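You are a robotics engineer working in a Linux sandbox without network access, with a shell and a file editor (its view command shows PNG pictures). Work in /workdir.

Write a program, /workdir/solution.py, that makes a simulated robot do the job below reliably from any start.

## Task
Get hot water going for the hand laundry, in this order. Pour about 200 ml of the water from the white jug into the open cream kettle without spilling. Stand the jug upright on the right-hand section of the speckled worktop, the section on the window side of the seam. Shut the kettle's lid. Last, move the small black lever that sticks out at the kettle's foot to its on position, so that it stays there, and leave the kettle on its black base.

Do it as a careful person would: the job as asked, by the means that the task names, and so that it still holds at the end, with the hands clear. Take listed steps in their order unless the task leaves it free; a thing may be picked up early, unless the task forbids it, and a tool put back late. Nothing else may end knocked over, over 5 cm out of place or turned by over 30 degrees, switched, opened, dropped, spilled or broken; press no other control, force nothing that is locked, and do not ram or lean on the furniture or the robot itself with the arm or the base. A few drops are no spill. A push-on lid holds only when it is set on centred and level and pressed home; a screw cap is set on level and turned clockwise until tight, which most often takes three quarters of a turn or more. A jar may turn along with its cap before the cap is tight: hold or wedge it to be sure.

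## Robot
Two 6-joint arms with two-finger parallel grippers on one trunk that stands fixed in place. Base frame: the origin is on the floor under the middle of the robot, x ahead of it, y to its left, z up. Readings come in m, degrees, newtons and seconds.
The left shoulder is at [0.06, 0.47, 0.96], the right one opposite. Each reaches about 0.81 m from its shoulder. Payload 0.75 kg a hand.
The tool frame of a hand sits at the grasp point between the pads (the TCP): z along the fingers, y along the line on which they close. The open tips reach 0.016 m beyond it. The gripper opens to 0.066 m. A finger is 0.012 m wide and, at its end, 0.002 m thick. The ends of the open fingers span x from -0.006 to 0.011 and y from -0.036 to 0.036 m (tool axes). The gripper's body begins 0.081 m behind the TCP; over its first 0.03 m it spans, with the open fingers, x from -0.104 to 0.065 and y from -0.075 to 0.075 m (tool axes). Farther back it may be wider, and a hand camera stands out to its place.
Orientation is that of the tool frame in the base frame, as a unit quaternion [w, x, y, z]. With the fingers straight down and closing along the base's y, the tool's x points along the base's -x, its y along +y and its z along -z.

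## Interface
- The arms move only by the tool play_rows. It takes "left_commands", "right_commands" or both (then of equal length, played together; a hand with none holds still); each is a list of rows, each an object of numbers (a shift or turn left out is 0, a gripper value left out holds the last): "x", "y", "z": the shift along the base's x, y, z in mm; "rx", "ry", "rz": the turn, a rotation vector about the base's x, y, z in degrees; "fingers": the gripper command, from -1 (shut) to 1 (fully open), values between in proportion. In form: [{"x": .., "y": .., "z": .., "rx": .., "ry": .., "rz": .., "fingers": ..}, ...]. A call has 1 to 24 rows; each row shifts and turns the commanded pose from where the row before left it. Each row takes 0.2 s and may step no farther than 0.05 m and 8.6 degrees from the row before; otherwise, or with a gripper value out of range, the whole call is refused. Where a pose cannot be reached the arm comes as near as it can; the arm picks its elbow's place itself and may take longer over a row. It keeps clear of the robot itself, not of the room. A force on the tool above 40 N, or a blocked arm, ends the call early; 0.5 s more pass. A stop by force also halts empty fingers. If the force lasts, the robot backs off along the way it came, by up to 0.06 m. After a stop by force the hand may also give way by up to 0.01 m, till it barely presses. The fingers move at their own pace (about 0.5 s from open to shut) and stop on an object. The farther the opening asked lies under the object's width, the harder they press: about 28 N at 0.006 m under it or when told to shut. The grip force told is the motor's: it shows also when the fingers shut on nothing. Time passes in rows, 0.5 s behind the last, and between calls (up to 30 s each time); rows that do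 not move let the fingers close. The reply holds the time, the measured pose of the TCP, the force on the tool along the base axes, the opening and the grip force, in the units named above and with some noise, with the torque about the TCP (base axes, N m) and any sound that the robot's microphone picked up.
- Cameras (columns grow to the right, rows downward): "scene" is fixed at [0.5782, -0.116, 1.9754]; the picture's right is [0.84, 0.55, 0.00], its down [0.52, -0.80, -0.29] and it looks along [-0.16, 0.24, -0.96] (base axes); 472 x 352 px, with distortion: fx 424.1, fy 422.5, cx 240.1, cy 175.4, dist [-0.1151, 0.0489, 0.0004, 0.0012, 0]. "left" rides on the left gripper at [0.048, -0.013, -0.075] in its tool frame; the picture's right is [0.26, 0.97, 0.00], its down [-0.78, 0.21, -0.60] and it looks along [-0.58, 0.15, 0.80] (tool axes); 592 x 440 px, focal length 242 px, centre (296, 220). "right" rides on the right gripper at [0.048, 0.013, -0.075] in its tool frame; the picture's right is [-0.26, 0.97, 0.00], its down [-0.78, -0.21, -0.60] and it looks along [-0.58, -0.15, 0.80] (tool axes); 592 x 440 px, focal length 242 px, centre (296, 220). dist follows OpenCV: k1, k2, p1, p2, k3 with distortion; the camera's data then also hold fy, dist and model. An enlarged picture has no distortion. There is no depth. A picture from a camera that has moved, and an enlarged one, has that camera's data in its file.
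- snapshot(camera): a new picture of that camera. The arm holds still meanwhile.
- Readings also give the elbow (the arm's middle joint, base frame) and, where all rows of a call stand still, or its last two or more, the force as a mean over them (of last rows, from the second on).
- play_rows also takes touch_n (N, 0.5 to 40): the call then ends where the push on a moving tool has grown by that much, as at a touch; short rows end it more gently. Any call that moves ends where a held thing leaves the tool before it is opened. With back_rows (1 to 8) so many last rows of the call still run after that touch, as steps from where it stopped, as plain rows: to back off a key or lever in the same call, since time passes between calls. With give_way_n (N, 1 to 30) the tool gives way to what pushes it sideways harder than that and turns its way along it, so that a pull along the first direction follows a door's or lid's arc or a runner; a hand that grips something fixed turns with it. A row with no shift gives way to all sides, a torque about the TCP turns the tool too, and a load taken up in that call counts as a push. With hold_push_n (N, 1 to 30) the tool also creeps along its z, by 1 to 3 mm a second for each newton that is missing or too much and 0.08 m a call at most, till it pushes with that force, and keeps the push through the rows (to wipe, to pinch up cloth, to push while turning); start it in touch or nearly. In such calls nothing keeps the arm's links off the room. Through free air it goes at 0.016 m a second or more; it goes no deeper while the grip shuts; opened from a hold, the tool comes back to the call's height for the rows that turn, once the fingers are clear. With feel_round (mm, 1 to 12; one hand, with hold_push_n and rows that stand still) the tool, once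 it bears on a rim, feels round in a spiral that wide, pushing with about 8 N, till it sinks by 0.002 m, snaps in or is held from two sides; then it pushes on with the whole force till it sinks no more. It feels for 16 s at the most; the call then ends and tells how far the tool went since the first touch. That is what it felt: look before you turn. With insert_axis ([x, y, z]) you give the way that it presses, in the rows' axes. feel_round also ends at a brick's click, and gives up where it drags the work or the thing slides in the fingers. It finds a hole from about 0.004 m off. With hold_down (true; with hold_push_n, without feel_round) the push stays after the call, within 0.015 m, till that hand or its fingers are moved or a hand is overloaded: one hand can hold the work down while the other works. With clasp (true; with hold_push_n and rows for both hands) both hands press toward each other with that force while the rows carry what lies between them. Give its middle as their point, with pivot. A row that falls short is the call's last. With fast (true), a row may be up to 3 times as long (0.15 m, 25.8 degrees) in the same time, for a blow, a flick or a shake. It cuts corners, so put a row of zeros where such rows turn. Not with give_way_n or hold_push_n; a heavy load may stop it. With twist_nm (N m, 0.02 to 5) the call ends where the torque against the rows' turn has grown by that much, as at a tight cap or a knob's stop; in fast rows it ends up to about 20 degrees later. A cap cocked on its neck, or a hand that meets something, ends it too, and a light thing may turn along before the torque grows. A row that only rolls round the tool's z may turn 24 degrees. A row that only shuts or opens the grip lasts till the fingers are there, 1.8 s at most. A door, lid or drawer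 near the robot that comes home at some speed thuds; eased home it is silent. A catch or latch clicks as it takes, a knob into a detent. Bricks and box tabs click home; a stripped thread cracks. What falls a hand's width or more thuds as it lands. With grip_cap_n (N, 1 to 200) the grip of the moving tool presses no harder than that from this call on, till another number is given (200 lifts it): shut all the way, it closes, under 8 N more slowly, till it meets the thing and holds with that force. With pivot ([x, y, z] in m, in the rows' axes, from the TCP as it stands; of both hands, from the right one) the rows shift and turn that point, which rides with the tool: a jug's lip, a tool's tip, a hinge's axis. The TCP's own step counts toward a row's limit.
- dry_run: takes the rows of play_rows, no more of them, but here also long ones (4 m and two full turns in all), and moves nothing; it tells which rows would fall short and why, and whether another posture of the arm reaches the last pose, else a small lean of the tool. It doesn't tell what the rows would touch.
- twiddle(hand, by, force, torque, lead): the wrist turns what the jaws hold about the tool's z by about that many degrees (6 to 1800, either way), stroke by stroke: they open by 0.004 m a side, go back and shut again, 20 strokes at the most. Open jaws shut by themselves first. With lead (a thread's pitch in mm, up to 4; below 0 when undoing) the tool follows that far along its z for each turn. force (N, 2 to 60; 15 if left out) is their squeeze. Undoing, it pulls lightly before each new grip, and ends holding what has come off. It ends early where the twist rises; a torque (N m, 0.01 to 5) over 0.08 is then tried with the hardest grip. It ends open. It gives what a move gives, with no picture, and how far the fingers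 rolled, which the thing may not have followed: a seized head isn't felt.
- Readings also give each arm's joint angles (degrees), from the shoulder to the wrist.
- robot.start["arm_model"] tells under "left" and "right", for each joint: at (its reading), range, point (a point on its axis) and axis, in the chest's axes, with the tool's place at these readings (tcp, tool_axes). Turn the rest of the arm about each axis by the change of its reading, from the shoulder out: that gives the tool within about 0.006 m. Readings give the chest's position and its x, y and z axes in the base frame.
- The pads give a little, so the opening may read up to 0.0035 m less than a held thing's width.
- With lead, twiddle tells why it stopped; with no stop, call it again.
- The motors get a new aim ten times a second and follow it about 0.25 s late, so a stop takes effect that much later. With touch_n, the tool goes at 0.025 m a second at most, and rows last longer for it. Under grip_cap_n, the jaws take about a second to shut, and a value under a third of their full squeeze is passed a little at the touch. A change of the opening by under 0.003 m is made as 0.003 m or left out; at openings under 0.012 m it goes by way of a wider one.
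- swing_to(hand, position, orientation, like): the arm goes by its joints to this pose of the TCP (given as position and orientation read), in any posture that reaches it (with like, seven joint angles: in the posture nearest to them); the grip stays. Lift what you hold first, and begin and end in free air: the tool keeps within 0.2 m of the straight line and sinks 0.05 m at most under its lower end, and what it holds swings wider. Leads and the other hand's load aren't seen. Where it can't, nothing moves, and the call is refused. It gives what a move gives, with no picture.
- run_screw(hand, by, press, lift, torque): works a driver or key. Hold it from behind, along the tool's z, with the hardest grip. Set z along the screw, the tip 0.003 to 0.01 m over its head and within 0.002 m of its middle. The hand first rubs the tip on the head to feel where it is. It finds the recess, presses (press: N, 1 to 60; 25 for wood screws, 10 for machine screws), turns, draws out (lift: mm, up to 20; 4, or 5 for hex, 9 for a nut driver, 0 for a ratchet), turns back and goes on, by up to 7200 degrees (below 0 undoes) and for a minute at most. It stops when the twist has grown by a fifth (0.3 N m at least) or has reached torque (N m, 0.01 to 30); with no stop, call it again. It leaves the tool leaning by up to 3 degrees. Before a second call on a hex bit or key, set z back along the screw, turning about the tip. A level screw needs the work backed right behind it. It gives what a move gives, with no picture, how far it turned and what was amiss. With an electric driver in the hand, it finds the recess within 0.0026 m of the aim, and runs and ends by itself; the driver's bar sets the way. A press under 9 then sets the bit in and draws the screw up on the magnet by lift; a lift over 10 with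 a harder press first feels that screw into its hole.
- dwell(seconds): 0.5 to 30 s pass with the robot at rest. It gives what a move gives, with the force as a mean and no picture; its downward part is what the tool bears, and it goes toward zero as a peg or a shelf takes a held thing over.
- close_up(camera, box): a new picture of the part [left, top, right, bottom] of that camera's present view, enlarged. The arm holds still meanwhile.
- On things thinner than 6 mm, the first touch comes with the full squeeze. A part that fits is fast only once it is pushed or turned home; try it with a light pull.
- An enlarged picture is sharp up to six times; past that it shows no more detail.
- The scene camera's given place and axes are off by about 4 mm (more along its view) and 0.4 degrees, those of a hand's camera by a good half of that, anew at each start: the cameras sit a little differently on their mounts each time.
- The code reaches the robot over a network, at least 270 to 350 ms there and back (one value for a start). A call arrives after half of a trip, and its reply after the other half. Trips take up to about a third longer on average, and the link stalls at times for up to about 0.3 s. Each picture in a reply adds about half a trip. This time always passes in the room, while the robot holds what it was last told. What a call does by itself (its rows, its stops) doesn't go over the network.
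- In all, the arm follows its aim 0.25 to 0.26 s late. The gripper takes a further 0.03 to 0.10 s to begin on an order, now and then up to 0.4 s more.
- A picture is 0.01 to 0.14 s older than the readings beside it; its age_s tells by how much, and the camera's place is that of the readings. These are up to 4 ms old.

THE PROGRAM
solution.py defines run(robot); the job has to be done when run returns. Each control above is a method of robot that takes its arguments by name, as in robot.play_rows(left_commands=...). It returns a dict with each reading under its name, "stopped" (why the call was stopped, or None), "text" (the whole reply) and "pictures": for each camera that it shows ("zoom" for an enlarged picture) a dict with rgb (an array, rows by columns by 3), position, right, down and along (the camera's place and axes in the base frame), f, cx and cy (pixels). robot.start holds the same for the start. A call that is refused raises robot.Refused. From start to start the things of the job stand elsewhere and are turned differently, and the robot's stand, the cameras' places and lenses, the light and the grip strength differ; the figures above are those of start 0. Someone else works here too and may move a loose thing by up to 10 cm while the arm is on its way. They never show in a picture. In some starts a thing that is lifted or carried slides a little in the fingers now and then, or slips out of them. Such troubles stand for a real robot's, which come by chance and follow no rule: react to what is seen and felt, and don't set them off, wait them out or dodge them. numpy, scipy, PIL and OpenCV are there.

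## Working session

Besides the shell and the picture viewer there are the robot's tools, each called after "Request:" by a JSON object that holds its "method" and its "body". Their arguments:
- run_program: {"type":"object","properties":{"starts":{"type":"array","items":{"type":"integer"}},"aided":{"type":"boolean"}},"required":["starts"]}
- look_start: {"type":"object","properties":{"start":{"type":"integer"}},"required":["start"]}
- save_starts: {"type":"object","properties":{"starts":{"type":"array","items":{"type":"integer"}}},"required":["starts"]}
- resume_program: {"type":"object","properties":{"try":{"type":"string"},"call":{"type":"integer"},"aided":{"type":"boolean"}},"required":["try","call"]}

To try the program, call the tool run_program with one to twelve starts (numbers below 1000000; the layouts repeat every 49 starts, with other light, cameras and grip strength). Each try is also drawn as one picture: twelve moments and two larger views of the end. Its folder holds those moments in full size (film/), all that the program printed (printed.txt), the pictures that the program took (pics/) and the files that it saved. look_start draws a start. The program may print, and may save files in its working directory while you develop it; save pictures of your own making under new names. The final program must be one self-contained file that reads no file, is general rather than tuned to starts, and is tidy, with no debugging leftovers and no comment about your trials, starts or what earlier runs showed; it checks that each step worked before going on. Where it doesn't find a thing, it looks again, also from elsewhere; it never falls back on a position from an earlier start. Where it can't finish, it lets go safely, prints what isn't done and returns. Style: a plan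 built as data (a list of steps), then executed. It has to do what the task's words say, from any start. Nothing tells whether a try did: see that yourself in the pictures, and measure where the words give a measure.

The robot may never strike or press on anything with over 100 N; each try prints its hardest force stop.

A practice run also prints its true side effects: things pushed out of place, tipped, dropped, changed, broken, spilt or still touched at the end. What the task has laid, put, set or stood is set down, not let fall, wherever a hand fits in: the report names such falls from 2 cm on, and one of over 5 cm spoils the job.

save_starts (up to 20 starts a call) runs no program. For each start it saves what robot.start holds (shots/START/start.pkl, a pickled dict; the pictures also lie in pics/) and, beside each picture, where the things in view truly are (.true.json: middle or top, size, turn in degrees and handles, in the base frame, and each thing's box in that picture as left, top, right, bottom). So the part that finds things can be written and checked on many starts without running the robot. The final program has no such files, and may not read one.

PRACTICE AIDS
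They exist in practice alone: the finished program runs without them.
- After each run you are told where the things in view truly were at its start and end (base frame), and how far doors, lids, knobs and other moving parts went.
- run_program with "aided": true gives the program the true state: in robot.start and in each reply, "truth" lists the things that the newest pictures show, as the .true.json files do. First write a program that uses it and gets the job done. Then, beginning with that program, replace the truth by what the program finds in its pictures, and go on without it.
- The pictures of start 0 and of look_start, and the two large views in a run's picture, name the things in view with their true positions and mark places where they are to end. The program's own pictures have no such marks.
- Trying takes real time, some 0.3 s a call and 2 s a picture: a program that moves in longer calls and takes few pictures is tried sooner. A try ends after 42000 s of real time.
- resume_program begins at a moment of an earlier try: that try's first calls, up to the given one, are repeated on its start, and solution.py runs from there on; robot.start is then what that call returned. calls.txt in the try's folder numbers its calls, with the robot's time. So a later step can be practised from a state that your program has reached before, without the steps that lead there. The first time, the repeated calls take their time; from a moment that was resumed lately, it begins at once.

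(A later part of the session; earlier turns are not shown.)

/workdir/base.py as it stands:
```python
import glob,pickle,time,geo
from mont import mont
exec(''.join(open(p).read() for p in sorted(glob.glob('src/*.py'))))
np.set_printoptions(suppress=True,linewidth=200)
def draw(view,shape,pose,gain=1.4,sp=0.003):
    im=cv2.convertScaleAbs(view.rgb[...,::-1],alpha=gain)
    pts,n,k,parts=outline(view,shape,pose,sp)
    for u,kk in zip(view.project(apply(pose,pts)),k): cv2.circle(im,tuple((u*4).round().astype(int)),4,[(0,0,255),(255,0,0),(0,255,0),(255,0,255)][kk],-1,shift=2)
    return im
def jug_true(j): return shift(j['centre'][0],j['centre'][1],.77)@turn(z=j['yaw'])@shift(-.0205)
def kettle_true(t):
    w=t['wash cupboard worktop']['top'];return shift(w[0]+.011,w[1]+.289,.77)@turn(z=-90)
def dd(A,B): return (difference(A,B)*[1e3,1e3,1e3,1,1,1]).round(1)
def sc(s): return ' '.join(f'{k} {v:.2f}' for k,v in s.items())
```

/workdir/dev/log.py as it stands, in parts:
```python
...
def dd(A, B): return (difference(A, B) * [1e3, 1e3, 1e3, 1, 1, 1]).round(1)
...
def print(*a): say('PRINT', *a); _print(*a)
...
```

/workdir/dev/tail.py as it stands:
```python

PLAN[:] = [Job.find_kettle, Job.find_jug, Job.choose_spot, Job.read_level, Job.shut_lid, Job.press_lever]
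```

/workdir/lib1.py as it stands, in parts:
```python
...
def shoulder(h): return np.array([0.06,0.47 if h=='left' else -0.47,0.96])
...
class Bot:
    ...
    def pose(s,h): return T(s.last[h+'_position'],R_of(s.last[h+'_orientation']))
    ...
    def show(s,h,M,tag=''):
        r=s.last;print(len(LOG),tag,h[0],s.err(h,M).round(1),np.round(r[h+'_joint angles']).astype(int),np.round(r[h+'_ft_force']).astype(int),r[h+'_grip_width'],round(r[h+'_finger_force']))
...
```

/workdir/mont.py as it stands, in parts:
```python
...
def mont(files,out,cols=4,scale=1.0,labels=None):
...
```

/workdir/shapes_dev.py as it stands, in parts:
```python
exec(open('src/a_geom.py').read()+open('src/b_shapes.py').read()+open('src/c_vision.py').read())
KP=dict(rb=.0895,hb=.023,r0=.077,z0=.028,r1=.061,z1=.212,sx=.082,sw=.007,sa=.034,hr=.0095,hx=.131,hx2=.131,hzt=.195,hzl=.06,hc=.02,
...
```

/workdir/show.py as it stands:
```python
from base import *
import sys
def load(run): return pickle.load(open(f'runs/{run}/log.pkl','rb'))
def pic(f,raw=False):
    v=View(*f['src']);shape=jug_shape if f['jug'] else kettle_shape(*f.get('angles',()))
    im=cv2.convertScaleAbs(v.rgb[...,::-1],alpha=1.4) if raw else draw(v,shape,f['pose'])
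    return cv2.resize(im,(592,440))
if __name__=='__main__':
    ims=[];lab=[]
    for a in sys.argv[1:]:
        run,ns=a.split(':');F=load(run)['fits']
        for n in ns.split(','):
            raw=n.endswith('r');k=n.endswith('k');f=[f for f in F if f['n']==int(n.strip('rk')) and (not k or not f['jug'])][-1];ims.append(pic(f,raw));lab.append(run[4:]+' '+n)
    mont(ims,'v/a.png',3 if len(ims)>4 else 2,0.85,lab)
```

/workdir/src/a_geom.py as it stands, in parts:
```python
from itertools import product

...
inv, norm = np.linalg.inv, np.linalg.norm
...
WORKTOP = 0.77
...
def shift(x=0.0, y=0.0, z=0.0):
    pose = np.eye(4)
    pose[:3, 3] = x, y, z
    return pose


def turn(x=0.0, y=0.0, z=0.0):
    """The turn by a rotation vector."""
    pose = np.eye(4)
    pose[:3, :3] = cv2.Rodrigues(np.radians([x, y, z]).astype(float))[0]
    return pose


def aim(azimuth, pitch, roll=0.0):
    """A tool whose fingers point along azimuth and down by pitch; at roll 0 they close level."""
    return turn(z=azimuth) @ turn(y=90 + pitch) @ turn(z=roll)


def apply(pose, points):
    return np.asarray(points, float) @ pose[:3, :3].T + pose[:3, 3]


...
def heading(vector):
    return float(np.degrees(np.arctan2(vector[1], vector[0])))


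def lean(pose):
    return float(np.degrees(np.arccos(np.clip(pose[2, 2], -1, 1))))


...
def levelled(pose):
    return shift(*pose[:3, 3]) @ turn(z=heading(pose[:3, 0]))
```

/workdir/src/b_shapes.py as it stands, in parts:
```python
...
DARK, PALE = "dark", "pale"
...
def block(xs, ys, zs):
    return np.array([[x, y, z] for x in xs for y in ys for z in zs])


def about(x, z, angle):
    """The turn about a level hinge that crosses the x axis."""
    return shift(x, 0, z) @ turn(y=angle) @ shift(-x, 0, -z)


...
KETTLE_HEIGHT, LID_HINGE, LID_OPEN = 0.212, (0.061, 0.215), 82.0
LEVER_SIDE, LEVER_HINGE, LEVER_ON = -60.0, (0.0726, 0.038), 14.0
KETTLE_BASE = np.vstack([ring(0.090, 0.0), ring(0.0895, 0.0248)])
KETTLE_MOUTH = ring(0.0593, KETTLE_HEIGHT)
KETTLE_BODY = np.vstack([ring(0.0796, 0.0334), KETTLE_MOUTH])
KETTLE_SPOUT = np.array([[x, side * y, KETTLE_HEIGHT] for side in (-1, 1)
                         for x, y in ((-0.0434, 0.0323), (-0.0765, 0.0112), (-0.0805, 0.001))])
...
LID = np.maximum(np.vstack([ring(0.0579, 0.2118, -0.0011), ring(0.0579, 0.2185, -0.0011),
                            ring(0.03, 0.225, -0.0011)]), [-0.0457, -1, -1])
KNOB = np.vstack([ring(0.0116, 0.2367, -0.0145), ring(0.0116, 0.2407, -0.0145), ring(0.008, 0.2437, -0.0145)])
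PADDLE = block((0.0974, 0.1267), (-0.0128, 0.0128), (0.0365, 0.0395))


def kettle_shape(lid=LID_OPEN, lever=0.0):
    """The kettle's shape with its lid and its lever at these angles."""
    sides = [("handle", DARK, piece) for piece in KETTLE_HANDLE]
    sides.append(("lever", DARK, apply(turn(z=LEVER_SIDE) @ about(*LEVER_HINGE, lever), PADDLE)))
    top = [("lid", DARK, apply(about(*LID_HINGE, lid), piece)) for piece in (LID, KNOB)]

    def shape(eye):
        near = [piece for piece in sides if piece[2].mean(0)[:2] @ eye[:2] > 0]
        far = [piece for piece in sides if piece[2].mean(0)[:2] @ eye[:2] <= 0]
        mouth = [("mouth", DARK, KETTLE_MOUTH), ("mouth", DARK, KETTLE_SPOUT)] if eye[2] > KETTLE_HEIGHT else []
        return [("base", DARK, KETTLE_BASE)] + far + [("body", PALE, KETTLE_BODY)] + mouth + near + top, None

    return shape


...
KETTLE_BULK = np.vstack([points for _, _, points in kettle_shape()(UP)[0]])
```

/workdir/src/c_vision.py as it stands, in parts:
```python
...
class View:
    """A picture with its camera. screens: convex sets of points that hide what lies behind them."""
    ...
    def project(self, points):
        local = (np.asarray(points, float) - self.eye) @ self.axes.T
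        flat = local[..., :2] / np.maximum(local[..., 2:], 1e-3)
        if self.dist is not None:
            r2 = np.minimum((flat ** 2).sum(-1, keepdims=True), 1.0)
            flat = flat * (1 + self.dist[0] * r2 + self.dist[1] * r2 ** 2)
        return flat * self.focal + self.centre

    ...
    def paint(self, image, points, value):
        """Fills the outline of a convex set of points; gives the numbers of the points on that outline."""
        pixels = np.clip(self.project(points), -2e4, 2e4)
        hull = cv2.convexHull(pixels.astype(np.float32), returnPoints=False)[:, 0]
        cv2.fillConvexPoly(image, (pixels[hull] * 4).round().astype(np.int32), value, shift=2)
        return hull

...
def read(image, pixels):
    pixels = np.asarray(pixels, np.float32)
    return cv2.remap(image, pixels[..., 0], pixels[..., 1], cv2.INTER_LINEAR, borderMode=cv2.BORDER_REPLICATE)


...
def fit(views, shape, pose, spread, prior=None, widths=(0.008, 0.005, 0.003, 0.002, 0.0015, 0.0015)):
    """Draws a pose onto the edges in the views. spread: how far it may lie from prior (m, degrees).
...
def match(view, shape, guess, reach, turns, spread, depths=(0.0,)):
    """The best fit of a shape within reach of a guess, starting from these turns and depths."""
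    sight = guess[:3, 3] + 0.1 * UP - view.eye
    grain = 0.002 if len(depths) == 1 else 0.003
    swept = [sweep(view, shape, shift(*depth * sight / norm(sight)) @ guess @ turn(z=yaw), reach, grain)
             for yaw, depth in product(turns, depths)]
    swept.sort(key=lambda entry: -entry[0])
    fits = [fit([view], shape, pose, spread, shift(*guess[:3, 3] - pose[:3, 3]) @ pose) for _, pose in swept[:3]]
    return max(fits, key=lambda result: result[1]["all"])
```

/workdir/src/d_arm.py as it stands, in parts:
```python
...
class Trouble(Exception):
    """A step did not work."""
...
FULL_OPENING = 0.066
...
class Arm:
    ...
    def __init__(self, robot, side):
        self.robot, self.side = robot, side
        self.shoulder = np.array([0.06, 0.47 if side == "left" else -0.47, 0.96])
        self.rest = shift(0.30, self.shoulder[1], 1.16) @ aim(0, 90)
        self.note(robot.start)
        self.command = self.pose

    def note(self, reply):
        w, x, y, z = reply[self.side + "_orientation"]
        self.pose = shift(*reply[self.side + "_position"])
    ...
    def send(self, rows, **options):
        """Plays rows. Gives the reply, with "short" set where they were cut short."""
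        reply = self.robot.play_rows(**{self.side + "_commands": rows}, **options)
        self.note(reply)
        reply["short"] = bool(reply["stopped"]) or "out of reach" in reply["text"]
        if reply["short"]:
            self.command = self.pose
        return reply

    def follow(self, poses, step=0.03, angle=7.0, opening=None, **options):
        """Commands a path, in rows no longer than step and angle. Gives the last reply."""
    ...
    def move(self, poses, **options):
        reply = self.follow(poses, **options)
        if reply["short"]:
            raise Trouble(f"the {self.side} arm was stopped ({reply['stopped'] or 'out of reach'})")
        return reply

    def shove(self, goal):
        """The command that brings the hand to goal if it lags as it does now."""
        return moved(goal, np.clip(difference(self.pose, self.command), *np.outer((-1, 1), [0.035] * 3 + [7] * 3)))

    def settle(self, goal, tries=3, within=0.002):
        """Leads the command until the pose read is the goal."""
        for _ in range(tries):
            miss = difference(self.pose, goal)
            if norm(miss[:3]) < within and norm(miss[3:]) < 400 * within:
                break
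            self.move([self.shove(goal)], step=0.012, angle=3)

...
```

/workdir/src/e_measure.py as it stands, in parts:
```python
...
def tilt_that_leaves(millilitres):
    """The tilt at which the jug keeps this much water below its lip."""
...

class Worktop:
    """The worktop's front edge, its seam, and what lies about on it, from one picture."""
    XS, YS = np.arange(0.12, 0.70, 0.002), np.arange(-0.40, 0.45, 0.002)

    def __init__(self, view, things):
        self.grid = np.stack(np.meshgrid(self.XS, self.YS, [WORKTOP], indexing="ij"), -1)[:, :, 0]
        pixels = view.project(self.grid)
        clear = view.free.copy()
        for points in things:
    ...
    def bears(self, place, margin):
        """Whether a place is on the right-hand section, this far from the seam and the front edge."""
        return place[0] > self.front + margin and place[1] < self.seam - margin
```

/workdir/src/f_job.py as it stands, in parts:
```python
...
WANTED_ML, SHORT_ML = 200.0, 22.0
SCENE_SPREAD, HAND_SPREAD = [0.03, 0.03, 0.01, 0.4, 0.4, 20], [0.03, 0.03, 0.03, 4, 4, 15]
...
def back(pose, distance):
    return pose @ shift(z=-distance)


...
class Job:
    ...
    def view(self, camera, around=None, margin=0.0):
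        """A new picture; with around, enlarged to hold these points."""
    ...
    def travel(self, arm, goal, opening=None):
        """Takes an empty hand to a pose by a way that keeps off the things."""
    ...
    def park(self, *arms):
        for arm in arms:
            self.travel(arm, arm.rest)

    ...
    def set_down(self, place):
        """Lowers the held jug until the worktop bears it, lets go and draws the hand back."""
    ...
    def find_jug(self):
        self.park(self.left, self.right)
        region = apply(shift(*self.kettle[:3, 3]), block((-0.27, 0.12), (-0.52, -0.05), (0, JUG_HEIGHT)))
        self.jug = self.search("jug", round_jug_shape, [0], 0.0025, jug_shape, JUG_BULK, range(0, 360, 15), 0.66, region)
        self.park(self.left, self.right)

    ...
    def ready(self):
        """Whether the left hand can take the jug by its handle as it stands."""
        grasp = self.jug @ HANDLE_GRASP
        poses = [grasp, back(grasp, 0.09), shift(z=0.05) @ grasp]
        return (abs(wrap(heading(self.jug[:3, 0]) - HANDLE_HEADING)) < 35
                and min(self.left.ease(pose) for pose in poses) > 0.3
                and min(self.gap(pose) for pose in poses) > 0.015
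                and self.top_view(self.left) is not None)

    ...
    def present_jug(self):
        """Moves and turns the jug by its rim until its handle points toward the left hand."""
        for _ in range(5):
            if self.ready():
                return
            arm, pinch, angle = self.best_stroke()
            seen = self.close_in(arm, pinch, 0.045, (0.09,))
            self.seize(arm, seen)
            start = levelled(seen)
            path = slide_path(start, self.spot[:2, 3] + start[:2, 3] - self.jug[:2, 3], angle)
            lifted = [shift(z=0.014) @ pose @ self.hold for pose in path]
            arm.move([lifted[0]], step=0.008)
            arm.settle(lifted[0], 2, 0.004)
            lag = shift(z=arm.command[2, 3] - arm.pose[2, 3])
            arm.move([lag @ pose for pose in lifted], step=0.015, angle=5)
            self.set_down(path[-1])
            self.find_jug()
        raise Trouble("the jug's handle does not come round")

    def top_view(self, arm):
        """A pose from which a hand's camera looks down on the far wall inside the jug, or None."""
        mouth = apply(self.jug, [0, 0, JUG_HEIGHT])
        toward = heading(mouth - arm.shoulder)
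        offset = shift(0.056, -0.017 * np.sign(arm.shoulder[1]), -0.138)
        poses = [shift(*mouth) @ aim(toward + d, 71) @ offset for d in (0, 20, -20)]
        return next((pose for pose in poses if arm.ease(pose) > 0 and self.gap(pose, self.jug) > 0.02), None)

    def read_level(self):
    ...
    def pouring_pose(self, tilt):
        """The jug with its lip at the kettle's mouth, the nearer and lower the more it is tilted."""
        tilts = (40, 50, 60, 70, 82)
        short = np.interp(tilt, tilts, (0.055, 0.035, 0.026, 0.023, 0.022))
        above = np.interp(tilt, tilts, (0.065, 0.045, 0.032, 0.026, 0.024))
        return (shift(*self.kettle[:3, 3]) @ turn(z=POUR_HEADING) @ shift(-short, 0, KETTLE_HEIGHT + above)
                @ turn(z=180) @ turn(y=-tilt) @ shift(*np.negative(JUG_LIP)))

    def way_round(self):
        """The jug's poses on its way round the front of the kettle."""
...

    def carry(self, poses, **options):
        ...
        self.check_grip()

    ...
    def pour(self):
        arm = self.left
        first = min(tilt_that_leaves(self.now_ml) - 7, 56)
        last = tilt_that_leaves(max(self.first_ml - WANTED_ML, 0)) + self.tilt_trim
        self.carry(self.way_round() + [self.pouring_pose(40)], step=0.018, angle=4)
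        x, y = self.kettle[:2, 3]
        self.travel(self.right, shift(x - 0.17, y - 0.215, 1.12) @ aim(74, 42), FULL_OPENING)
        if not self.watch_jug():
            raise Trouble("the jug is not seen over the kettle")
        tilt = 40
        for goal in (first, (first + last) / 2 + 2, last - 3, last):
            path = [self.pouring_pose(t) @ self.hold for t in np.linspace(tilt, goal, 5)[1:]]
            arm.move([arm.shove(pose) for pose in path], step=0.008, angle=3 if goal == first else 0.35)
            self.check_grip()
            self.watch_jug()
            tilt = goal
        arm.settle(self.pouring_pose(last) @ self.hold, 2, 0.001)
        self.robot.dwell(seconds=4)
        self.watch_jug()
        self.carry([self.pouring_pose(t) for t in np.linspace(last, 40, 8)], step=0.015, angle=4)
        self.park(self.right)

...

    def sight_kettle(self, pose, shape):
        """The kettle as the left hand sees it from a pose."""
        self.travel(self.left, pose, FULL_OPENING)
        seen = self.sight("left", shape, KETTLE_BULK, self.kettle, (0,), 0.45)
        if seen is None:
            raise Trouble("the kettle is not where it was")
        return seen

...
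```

```bash
cd /workdir; cat runs/010_start2/dev.txt | cut -c1-170 | grep -v travel; python show.py 010_start2:$(grep -E "match (jug read|kettle sight_k)" runs/010_start2/dev.txt | cut -d' ' -f1 | paste -sd,)
```

```text
4   match kettle search [-1.2 -4.6 11.1  0.2 -0.1  0.3] all 0.86 base 0.81 body 0.87 handle 0.86 lever 0.97 lid 0.90 mouth 0.83
4 found kettle [0.577 0.229 0.77 ] -90 true False
6   match jug search [ 0.1  0.3 -0.1  0.  -0.1 -1.9] all 0.68 body 1.00 handle 0.21 rim 0.80
6 found jug [ 0.437 -0.069  0.77 ] 102 true [ 5.1  1.7 -0.5  0.   0.  -7.2]
9   match jug read_level [-7.5 11.4 -3.1  2.8  0.2  4.2] all 0.87 body 0.74 handle 0.84 rim 1.00
9   level 11.8 60
12   match jug read_level [14.3  1.6  9.8 -1.  -4.  -1.8] all 0.71 body 0.62 handle 0.63 rim 0.82
12   level 13.5 73
15   match kettle sight_kettle [-9.5 19.7 -3.6  2.3  2.7 -1.9] all 0.56 base 0.93 body 0.89 handle 0.28 lid 0.08 mouth 0.85
16       . ['shut_lid'] 9 l p [ 532.  143. 1074.] lag [-6.7  1.6 -4.   0.8 -0.9 -0.3] F [-17.  18. -10.] w 0.0
17       . ['settle', 'shut_lid'] 1 l p [ 540.  146. 1077.] lag [-6.4  0.6 -4.3  1.  -0.9 -0.4] F [-18.  18. -11.] w 0.0
18       . ['shut_lid'] 24 l p [ 535.  252. 1009.] lag [ -5.4  -1.6 -14.8   1.4   0.4  -0.3] F [ 14. -12.   3.] w 0.0
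19       . ['settle', 'shut_lid'] 2 l p [ 540.  256. 1014.] lag [ -5.8  -0.2 -22.4   2.1   1.   -0.7] F [-0. -0. -9.] w 0.0
20       . ['settle', 'shut_lid'] 1 l p [ 542.  256. 1021.] lag [ -4.3   0.7 -22.6   2.1   1.3  -0.4] F [ 3. -2. -6.] w 0.0
21       . ['press', 'shut_lid'] 2 l p [ 542.  256. 1022.] lag [ -3.6  -1.2 -17.2   1.6   0.9  -0.3] F [ 16. -12.   2.] w 0.0
22       . ['press', 'shut_lid'] 2 l p [ 540.  258. 1016.] lag [ -4.5  -0.7 -17.8   1.6   0.9  -0.4] F [ 17. -12.   3.] w 0.0
23       . ['press', 'shut_lid'] 2 l p [ 540.  258. 1014.] lag [ -4.4  -1.  -14.6   1.5   0.7  -0.5] F [ 14. -11.   3.] w 0.0
24       . ['press', 'shut_lid'] 2 l p [ 540.  259. 1010.] lag [ -4.7  -0.7 -13.5   1.4   0.5  -0.4] F [ 14. -10.   3.] w 0.0
25       . ['press', 'shut_lid'] 2 l p [ 540.  259. 1009.] lag [-4.9 -0.3 -9.5  1.2  0.2 -0.5] F [ 12. -10.   5.] w 0.0
26       . ['press', 'shut_lid'] 2 l p [ 540.  259. 1009.] lag [-4.9 -0.  -4.9  1.  -0.2 -0.3] F [ 9. -8.  8.] w 0.0
27       . ['press', 'shut_lid'] 2 l p [ 540.  259. 1009.] lag [-4.9  0.4 -0.1  0.9 -0.9 -0.5] F [ 9. -8. 10.] w 0.0
28       . ['press', 'shut_lid'] 2 l p [ 540.  260. 1008.] lag [-4.9  0.8  4.5  0.8 -1.2 -0.4] F [ 4. -6. 13.] w 0.0
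29       . ['press', 'shut_lid'] 2 l p [ 540.  260. 1008.] lag [-4.6  1.2  8.8  0.7 -1.5 -0.3] F [ 1. -2. 15.] w 0.0
30    TEXT None ['heard: click']
30       . ['press', 'shut_lid'] 2 l p [ 541.  260. 1005.] lag [-4.3  1.8 11.5  0.5 -1.9 -0.3] F [ 0. -3. 16.] w 0.0
31       . ['press', 'shut_lid'] 5 l p [ 538.  262. 1054.] lag [ -2.4   1.8 -21.5   1.8   0.9  -0.2] F [ 1.  0. -9.] w 0.0
33   match kettle sight_kettle [ 2.8 12.8  7.9  4.1 -0.7  9.4] all 0.55 base 0.67 body 0.88 handle 0.25 lever 0.14 lid 0.26
34       . ['press_lever'] 6 l p [460. 162. 864.] lag [-9.9  4.9  0.4  1.1 -0.9  0.1] F [-9. 11.  5.] w 0.0
35       . ['settle', 'press_lever'] 3 l p [479. 164. 844.] lag [-10.    5.   -1.3   1.2  -0.8  -0.1] F [-10.   9.   5.] w 0.0
36       . ['press', 'press_lever'] 2 l p [480. 164. 838.] lag [-9.4  4.8 -1.8  1.2 -1.  -0.1] F [-9.  9.  4.] w 0.0
37       . ['press', 'press_lever'] 2 l p [480. 164. 834.] lag [-8.9  4.4 -1.1  1.  -0.9  0.1] F [-8.  8.  6.] w 0.0
38       . ['press', 'press_lever'] 2 l p [481. 163. 830.] lag [-8.   3.7  0.   0.9 -1.2 -0.1] F [-5.  4.  5.] w 0.0
39       . ['press', 'press_lever'] 2 l p [481. 163. 828.] lag [-6.4  2.5  2.8  0.6 -1.4  0. ] F [-0. -1.  6.] w 0.0
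40       . ['press', 'press_lever'] 2 l p [482. 162. 827.] lag [-4.6  0.8  6.9  0.3 -1.9 -0. ] F [ 2. -3.  9.] w 0.0
41       . ['press', 'press_lever'] 2 l p [482. 162. 824.] lag [-3.3 -0.4  9.3  0.1 -2.3 -0.2] F [ 6. -6.  7.] w 0.0
42    TEXT None ['heard: click']
42       . ['press', 'press_lever'] 2 l p [480. 164. 818.] lag [-3.6 -0.2  8.1  0.2 -2.  -0.3] F [ 3. -5.  7.] w 0.0
43       . ['press', 'press_lever'] 4 l p [472. 170. 868.] lag [ -7.6   6.3 -19.7   2.1   0.2  -0.2] F [ 6. -6. -8.] w 0.0
45   match kettle sight_kettle [ 3.2 11.6  7.7  4.  -0.3 -0.8] all 0.59 base 0.66 body 0.94 handle 0.30 lever 0.08 lid 0.30
```

View /workdir/v/a.png

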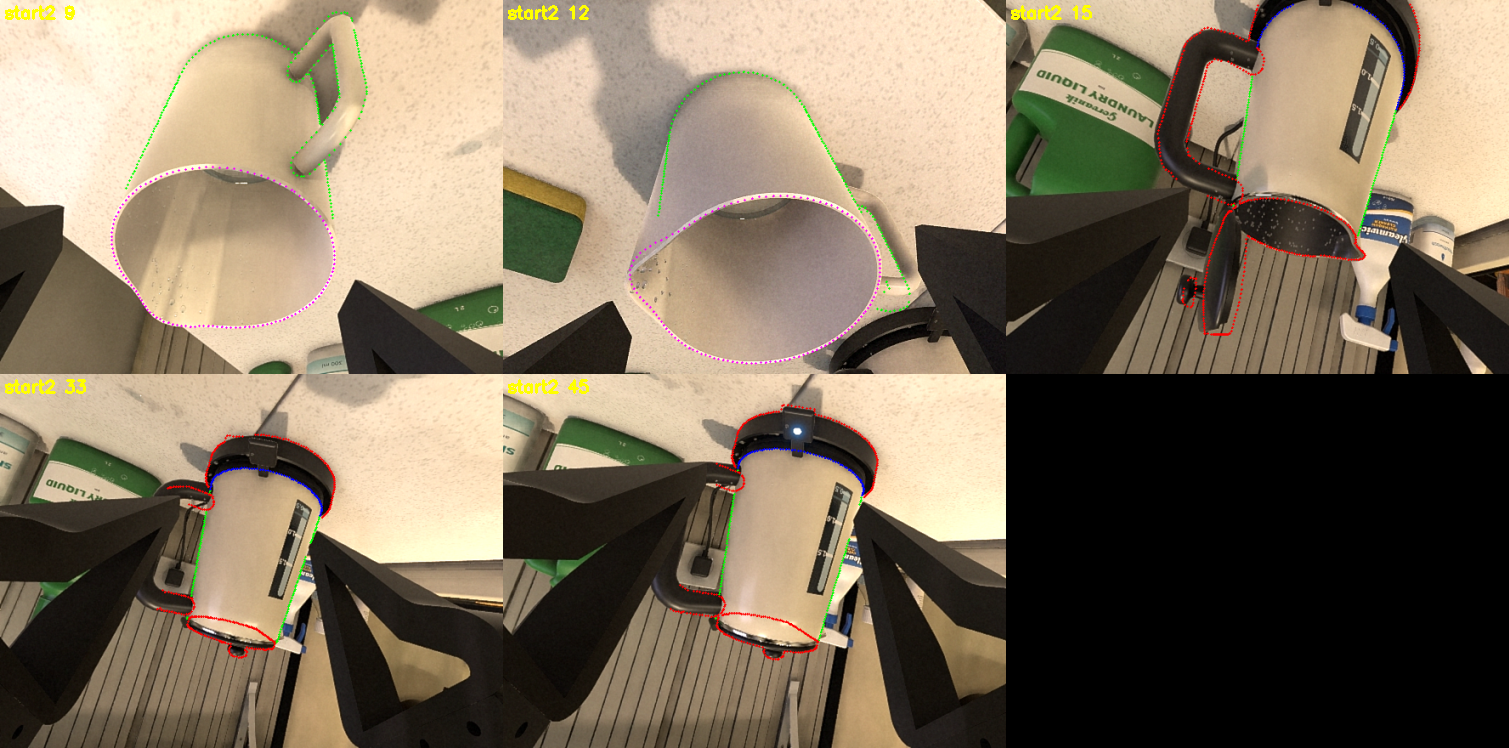

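```bash
cd /workdir
cat > t13.py <<'E'
from show import *
ims=[]
for run,n in(('010_start2',15),('010_start2',45),('009_start2',62)):
    f=[f for f in load(run)['fits'] if f['n']==n and not f['jug']][0];v=View(*f['src']);P=f['pose']
    A=np.radians(np.arange(-150,-30,.25));Z=np.arange(.22,0,-.0005);ZZ,AA=np.meshgrid(Z,A,indexing='ij');R=.0796-(ZZ-.0334)*.1137
    im=read(v.rgb,v.project(apply(P,np.stack([R*np.cos(AA),R*np.sin(AA),ZZ],-1))))[...,::-1].copy()
    im=cv2.convertScaleAbs(im,alpha=1.6)
    for a in range(-150,-30,10): cv2.line(im,((a+150)*4,0),((a+150)*4,12),(0,255,255),1);cv2.putText(im,str(-a),((a+150)*4,24),0,.35,(0,255,255))
    for z in range(0,220,20): cv2.line(im,(0,(220-z)*2),(10,(220-z)*2),(0,255,255),1);cv2.putText(im,str(z),(12,(220-z)*2),0,.35,(0,255,255))
    ims.append(im)
mont(ims,'v/a.png',3,1)
E
python t13.py
```

```text
(no output)
```

View /workdir/v/a.png

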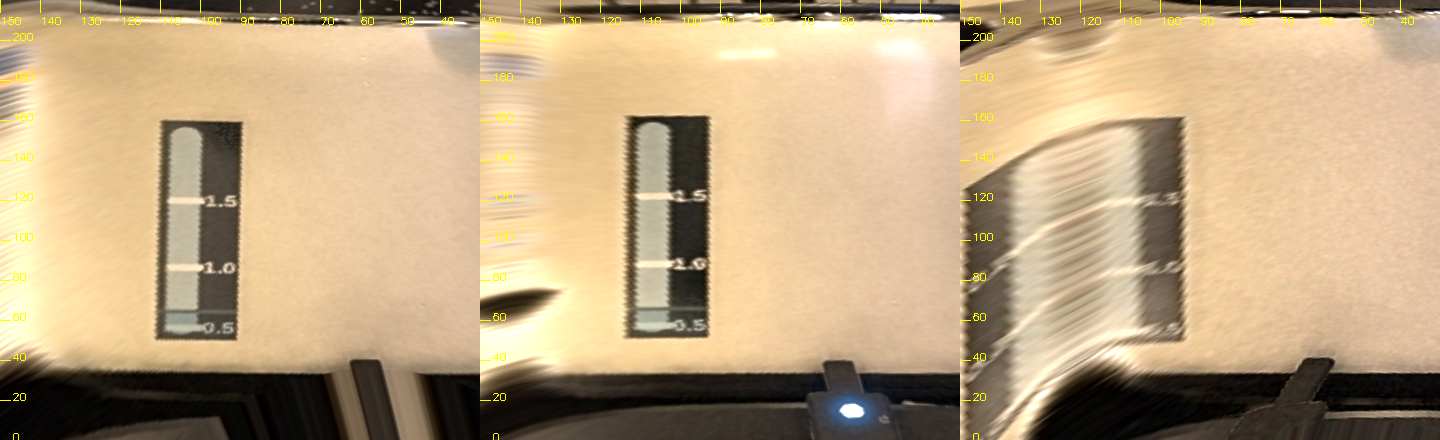

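```bash
cd /workdir
python - <<'E'
s=open('src/b_shapes.py').read()
s=s.replace('''PADDLE = block((0.0974, 0.1267), (-0.0128, 0.0128), (0.0365, 0.0395))
''','''STEM = block((0.078, 0.098), (-0.004, 0.004), (0.035, 0.040))
PADDLE = block((0.0974, 0.1267), (-0.0128, 0.0128), (0.0365, 0.0395))
GAUGE = np.array([apply(turn(z=side), [radius, 0, z]) for side in (-113, -103, -93)
                  for radius, z in ((0.0778, 0.051), (0.0654, 0.161))])
''')
a=s.index('    sides.append(("lever"');b=s.index('    return shape\n')
s=s[:a]+'''    sides += [("lever", DARK, apply(turn(z=LEVER_SIDE) @ about(*LEVER_HINGE, lever), piece)) for piece in (STEM, PADDLE)]
    top = [("lid", DARK, apply(about(*LID_HINGE, lid), piece)) for piece in (LID, KNOB)]

    def shape(eye):
        near = [piece for piece in sides if piece[2].mean(0)[:2] @ eye[:2] > 0]
        far = [piece for piece in sides if piece[2].mean(0)[:2] @ eye[:2] <= 0]
        body = [("body", PALE, KETTLE_BODY)]
        if apply(turn(z=103), eye)[0] > 0.065 + 0.2 * norm(eye):
            body.append(("gauge", DARK, GAUGE))
        if eye[2] > KETTLE_HEIGHT:
            body += [("mouth", DARK, KETTLE_MOUTH), ("mouth", DARK, KETTLE_SPOUT)] + near + top
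        else:
            body = top + body + near
        return [("base", DARK, KETTLE_BASE)] + far + body, None

'''+s[b:]
open('src/b_shapes.py','w').write(s)

s=open('src/c_vision.py').read()
s=s[:s.index('    fits = [fit([view], shape, pose, spread, shift')]+'''
    def refine(pose, **options):
        return fit([view], shape, pose, spread, shift(*guess[:3, 3] - pose[:3, 3]) @ pose, **options)

    def best(results):
        return max(results, key=lambda result: result[1]["all"])

    first = best(refine(pose) for _, pose in swept[:3])
    turned = best(refine(first[0] @ turn(z=yaw), widths=(0.002,)) for yaw in (-16, -12, -8, -4, 4, 8, 12, 16))
    return best([first, refine(turned[0], widths=(0.003, 0.002, 0.0015, 0.0015))])
'''
open('src/c_vision.py','w').write(s)

s=open('src/d_arm.py').read()
s=s.replace('''        self.command = self.pose

    def note''','''        self.command = self.pose
        self.clicks = 0

    def note''')
s=s.replace('''        self.note(reply)
        reply["short"]''','''        self.note(reply)
        self.clicks += "click" in reply["text"]
        reply["short"]''')
open('src/d_arm.py','w').write(s)

s=open('src/e_measure.py').read()
s=s.replace('''class Worktop:''','''def lamp_is_lit(view, kettle):
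    """Whether the blue lamp on the lever shines."""
    region = np.zeros_like(view.free)
    view.paint(region, apply(kettle @ turn(z=LEVER_SIDE), block((0.09, 0.135), (-0.022, 0.022), (0.02, 0.045))), 1)
    red, _, blue = np.moveaxis(view.rgb.astype(int), -1, 0)
    return int(((region > 0) & (blue > red + 25) & (blue > 110)).sum()) >= 4


class Worktop:''')
open('src/e_measure.py','w').write(s)

s=open('src/f_job.py').read()
s=s.replace('''        offset = shift(0.056, -0.017 * np.sign(arm.shoulder[1]), -0.138)
        poses = [shift(*mouth) @ aim(toward + d, 71) @ offset for d in (0, 20, -20)]
''','''        offset = shift(0.044, -0.017 * np.sign(arm.shoulder[1]), -0.141)
        poses = [shift(*mouth) @ aim(toward + d, 73) @ offset for d in (0, 20, -20)]
''')
a=s.index('    def sight_kettle')
s=s[:a]+'''    def check_amount(self):
        self.read_level()
        if self.short_of_water():
            self.tilt_trim = min(self.tilt_trim + tilt_that_leaves(max(self.first_ml - WANTED_ML, 0))
                                 - tilt_that_leaves(self.now_ml), 6)
            raise Trouble(f"only {self.first_ml - self.now_ml:.0f} ml are poured")

    def sight_kettle(self, pose, shapes):
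        """The kettle as the left hand sees it from a pose, and the number of the shape that fits best."""
        self.travel(self.left, pose, FULL_OPENING)
        self.last_view = view = self.view("left", apply(self.kettle, KETTLE_BULK), 0.025)
        fits = [match(view, shape, self.kettle, 0.04, (0,), HAND_SPREAD, (-0.02, 0, 0.02)) for shape in shapes]
        number = int(np.argmax([shares["all"] for _, shares in fits]))
        if fits[number][1]["all"] < 0.45:
            raise Trouble("the kettle is not where it was")
        return fits[number][0], number

    def press(self, goal, clicks):
        """Presses straight down with the left fingertips, harder and harder, until there is a new click."""
        arm = self.left
        while arm.clicks == clicks and arm.pose[2, 3] - arm.command[2, 3] < 0.06 and arm.pose[2, 3] > goal[2, 3] - 0.02:
            drift = np.clip(goal[:2, 3] - arm.pose[:2, 3], -0.003, 0.003)
            if arm.follow([shift(*0.6 * drift, -0.005) @ arm.command], step=0.003)["short"]:
                break
        arm.move([shift(z=0.07) @ arm.pose], step=0.02)
        return arm.clicks > clicks

    def shut_lid(self):
        arm, clicks = self.left, self.left.clicks
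        lookout = shift(*self.kettle[:3, 3]) @ shift(-0.19, -0.05, 0.31) @ aim(12, 56)
        shapes = [kettle_shape(angle) for angle in (0, 40, LID_OPEN)]
        seen, state = self.sight_kettle(lookout, shapes)
        near = np.sign(apply(inv(seen), arm.shoulder)[1])

        def fingertip(angle, off, aside=0.029):
            point = apply(seen @ about(*LID_HINGE, angle), [-0.02, near * aside, 0.225 + off])
            return back(shift(*point) @ aim(12, 52), 0.016)

        if state:
            arm.move([fingertip(LID_OPEN, 0.04, 0.13), fingertip(LID_OPEN, 0.035)], step=0.02, opening=0)
            arm.settle(fingertip(LID_OPEN, 0.03), 2, 0.004)
            arm.move([fingertip(angle, 0.002) for angle in np.linspace(LID_OPEN, 12, 11)], step=0.008)
        else:
            arm.move([fingertip(0, 0.04)], step=0.015, opening=0)
        above = fingertip(0, 0)
        above[2, 3] = arm.pose[2, 3]
        arm.settle(above, 1, 0.005)
        clicked = self.press(fingertip(0, 0), clicks)
        if self.sight_kettle(lookout, shapes)[1]:
            raise Trouble("the lid is still open")
        if state and not clicked:
            raise Trouble("the lid's catch was not heard")

    def switch_on(self):
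        arm = self.left
        paddle = turn(z=LEVER_SIDE) @ shift(0.115, 0, 0.04)
        toward = heading(-(self.kettle @ paddle)[:3, 0]) - 15

        def fingertip(kettle, height):
            return back(shift(*(kettle @ paddle)[:3, 3]) @ shift(z=height) @ aim(toward, 45), 0.016)

        lookout = back(fingertip(self.kettle, 0.04), 0.08)
        seen, _ = self.sight_kettle(lookout, [kettle_shape(0)])
        if not lamp_is_lit(self.last_view, seen):
            arm.move([arm.shove(back(fingertip(seen, 0.03), 0.02))], step=0.015, opening=0)
            arm.settle(fingertip(seen, 0.022))
            self.press(shift(z=-0.01) @ fingertip(seen, 0), arm.clicks)
            seen, _ = self.sight_kettle(lookout, [kettle_shape(0, LEVER_ON)])
            if not lamp_is_lit(self.last_view, seen):
                raise Trouble("the lever's lamp is dark")

    def withdraw(self):
        self.park(self.left, self.right)

    # ------------------------------------------------------------ when a step is needed, and after trouble

    def short_of_water(self):
        return self.first_ml is None or self.first_ml - self.now_ml < min(WANTED_ML, self.first_ml - 15) - SHORT_ML

    def jug_is_needed(self):
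        return self.short_of_water() or not self.worktop.bears(self.jug[:2, 3], 0.07)

    def recover(self):
        """Stands a held jug down and takes the hands away."""
        if self.holder is not None:
            jug = self.holder.pose @ inv(self.hold)
            if lean(jug) > 45:
                self.tip_back()
            self.park(*(arm for arm in self.arms.values() if arm is not self.holder))
            if jug[2, 3] > WORKTOP + 0.07:
                self.bring_back()
            else:
                self.set_down(levelled(jug))
        self.withdraw()
'''
a=s.index('        self.carry([self.pouring_pose(t) for t in np.linspace(last, 40');b=s.index('    def check_amount')
s=s[:a]+'''        self.tip_back()

    def tip_back(self):
        tilt = lean(self.left.pose @ inv(self.hold))
        self.carry([self.pouring_pose(t) for t in np.linspace(tilt, 40, 8)[1:]], step=0.015, angle=4)
        self.park(self.right)

    def bring_back(self):
        y = (self.left.pose @ inv(self.hold))[1, 3]
        self.carry([pose for pose in self.way_round()[::-1] if pose[1, 3] < y] + [shift(z=0.06) @ self.spot],
                   step=0.02, angle=5)
        self.set_down(self.spot)

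    def stand_jug(self):
        self.bring_back()
        self.find_jug()
        if not self.worktop.bears(self.jug[:2, 3], 0.07):
            raise Trouble("the jug does not stand well inside the right-hand section")

'''+s[b:]
s=s.replace("            if self.ready():\n                return","            if self.ready() if self.short_of_water() else not self.jug_is_needed():\n                return")
open('src/f_job.py','w').write(s)
s=open('src/a_geom.py').read()
s=s.replace('from itertools import product','from collections import Counter, namedtuple\nfrom itertools import product')
open('src/a_geom.py','w').write(s)
E
cat > src/g_plan.py <<'E'


# ---------------------------------------------------------------- the plan

Step = namedtuple("Step", "name act needed back_to", defaults=(None, None))
FIND_KETTLE, FIND_JUG = "find the kettle", "find the jug"
TRIES = 4

PLAN = [
    Step(FIND_KETTLE, Job.find_kettle),
    Step(FIND_JUG, Job.find_jug),
    Step("choose a clear place on the right-hand section", Job.choose_spot, lambda job: job.spot is None),
    Step("bring the jug's handle round to the left hand", Job.present_jug, Job.jug_is_needed, FIND_JUG),
    Step("read the water level in the jug", Job.read_level, Job.short_of_water, FIND_JUG),
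    Step("take the jug by its handle", Job.take_jug, Job.short_of_water, FIND_JUG),
    Step("pour about 200 ml into the kettle", Job.pour, Job.short_of_water, FIND_KETTLE),
    Step("stand the jug on the right-hand section", Job.stand_jug, lambda job: job.holder is not None, FIND_JUG),
    Step("check the amount poured", Job.check_amount, Job.short_of_water, FIND_JUG),
    Step("shut the lid", Job.shut_lid),
    Step("switch the kettle on", Job.switch_on),
    Step("take the hands away", Job.withdraw),
]


def run(robot):
    job = Job(robot)
    names = [step.name for step in PLAN]
    failures, at = Counter(), 0
    while at < len(PLAN):
        step = PLAN[at]
        try:
            if step.needed is None or step.needed(job):
                step.act(job)
            at += 1
        except (Trouble, robot.Refused) as trouble:
            print(f"Could not {step.name}: {trouble}")
            failures[step.name] += 1
            try:
                job.recover()
            except (Trouble, robot.Refused) as more:
                print(f"Could not get clear: {more}")
            if failures[step.name] >= TRIES:
                print("Not done: " + "; ".join(names[at:]))
                return
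            at = names.index(step.back_to or step.name)
    print(f"Done: {job.first_ml - job.now_ml:.0f} ml poured, jug stood down, lid shut, kettle on.")
E
python build.py log; python - <<'E'
from show import *
for run in('009_start2','010_start2'):
    for f in load(run)['fits']:
        v=View(*f['src']);shape=jug_shape if f['jug'] else kettle_shape(*f.get('angles',()))
        if not f['jug'] and run[:3]=='009' and f['n']>62: continue
        t=time.time();P,S=match(v,shape,f['guess'],*f['args'])
        print(f['n'],dd(f['guess'],P),sc(S),'| was %.2f'%f['shares']['all'],'%.1fs'%(time.time()-t), (not f['jug']) and lamp_is_lit(v,P))
E
```

```text
4 [-1.  -3.2  9.9  0.3 -0.1  0.4] all 0.87 base 0.85 body 0.86 handle 0.85 lever 0.95 lid 0.90 mouth 0.86 | was 0.86 0.4s False
6 [ 0.1  0.3  0.8  0.2 -0.2 -6.6] all 0.93 body 0.95 handle 0.80 rim 0.97 | was 0.75 0.3s False
10 [-11.4   3.    6.   -0.5   0.3  -2.3] all 0.86 body 0.98 handle 0.26 rim 0.98 | was 0.86 0.2s False
38 [ 0.7  0.4 -0.3  0.1 -0.2 -1.6] all 0.94 body 1.00 handle 0.83 rim 0.95 | was 0.94 0.2s False
41 [-9.2 12.2  0.1  1.1  1.9 -3.1] all 0.60 rim 0.73 | was 0.59 0.2s False
45 [ 9.   0.3  5.1 -1.4 -3.  -0.3] all 0.75 body 0.42 handle 0.91 rim 0.81 | was 0.75 0.2s False
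49 [10.7 10.1  5.8  3.4 -1.8  1.5] all 0.83 body 1.00 handle 0.73 | was 0.83 0.2s False
51 [ 3.  -1.5  0.4 -0.  -0.2 -2. ] all 0.82 body 1.00 handle 0.82 | was 0.81 0.2s False
62 [13.2  4.7 10.9 -0.1 -3.8  0.1] all 0.77 base 0.85 body 1.00 handle 0.61 lever 0.62 lid 0.79 mouth 0.52 | was 0.77 0.3s False
62 [-7.5 -2.8 -1.8  2.2  4.4  9. ] all 0.80 body 0.61 handle 1.00 rim 0.91 | was 0.80 0.2s False
64 [ 1.7  1.5  1.4  0.7 -1.5  0.5] all 0.83 body 0.61 handle 0.80 rim 0.97 | was 0.83 0.2s False
67 [ 2.7  2.9  1.5  0.1 -0.6 -0. ] all 0.82 body 0.73 handle 0.76 rim 0.91 | was 0.82 0.2s False
69 [ -7.1 -10.6   2.    1.9  -0.8   0.7] all 0.77 body 0.88 handle 0.59 rim 0.81 | was 0.77 0.2s False
71 [ 7.5 10.6 -0.8 -0.6 -0.4 -0. ] all 0.77 body 0.73 handle 0.74 rim 0.80 | was 0.77 0.2s False
75 [-7.  -9.5  0.8  0.7  0.2 -0. ] all 0.77 body 0.94 handle 0.64 rim 0.77 | was 0.77 0.2s False
93 [ 0.5  0.8 -0.4  0.2 -0.3  5.5] all 0.83 body 1.00 handle 0.46 rim 0.95 | was 0.69 0.3s False
4 [-1.2 -4.7 11.2  0.2 -0.1  0.3] all 0.86 base 0.80 body 0.86 handle 0.85 lever 0.95 lid 0.90 mouth 0.85 | was 0.86 0.4s False
6 [ 0.5  0.8 -0.7  0.2 -0.3  5.6] all 0.84 body 1.00 handle 0.55 rim 0.94 | was 0.68 0.2s False
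9 [-7.5 11.4 -3.1  2.8  0.2  4.2] all 0.87 body 0.74 handle 0.84 rim 1.00 | was 0.87 0.2s False
12 [14.9  2.7  9.2 -1.1 -4.   7.2] all 0.79 body 0.66 handle 0.71 rim 0.94 | was 0.71 0.3s False
15 [-9.  19.8 -3.6  3.3  2.  -0.5] all 0.64 base 0.83 body 0.76 gauge 0.97 handle 0.62 lever 0.75 lid 0.19 mouth 0.66 | was 0.56 0.4s False
33 [ 4.2 13.7  5.9  3.6  0.2  0.3] all 0.75 base 0.80 body 0.83 gauge 0.91 handle 0.37 lever 0.90 lid 0.63 | was 0.55 0.4s False
45 [ 3.7 12.1  5.7  3.3  0.6 -0.5] all 0.72 base 0.70 body 0.85 gauge 0.91 handle 0.26 lever 0.75 lid 0.62 | was 0.59 0.4s True
```

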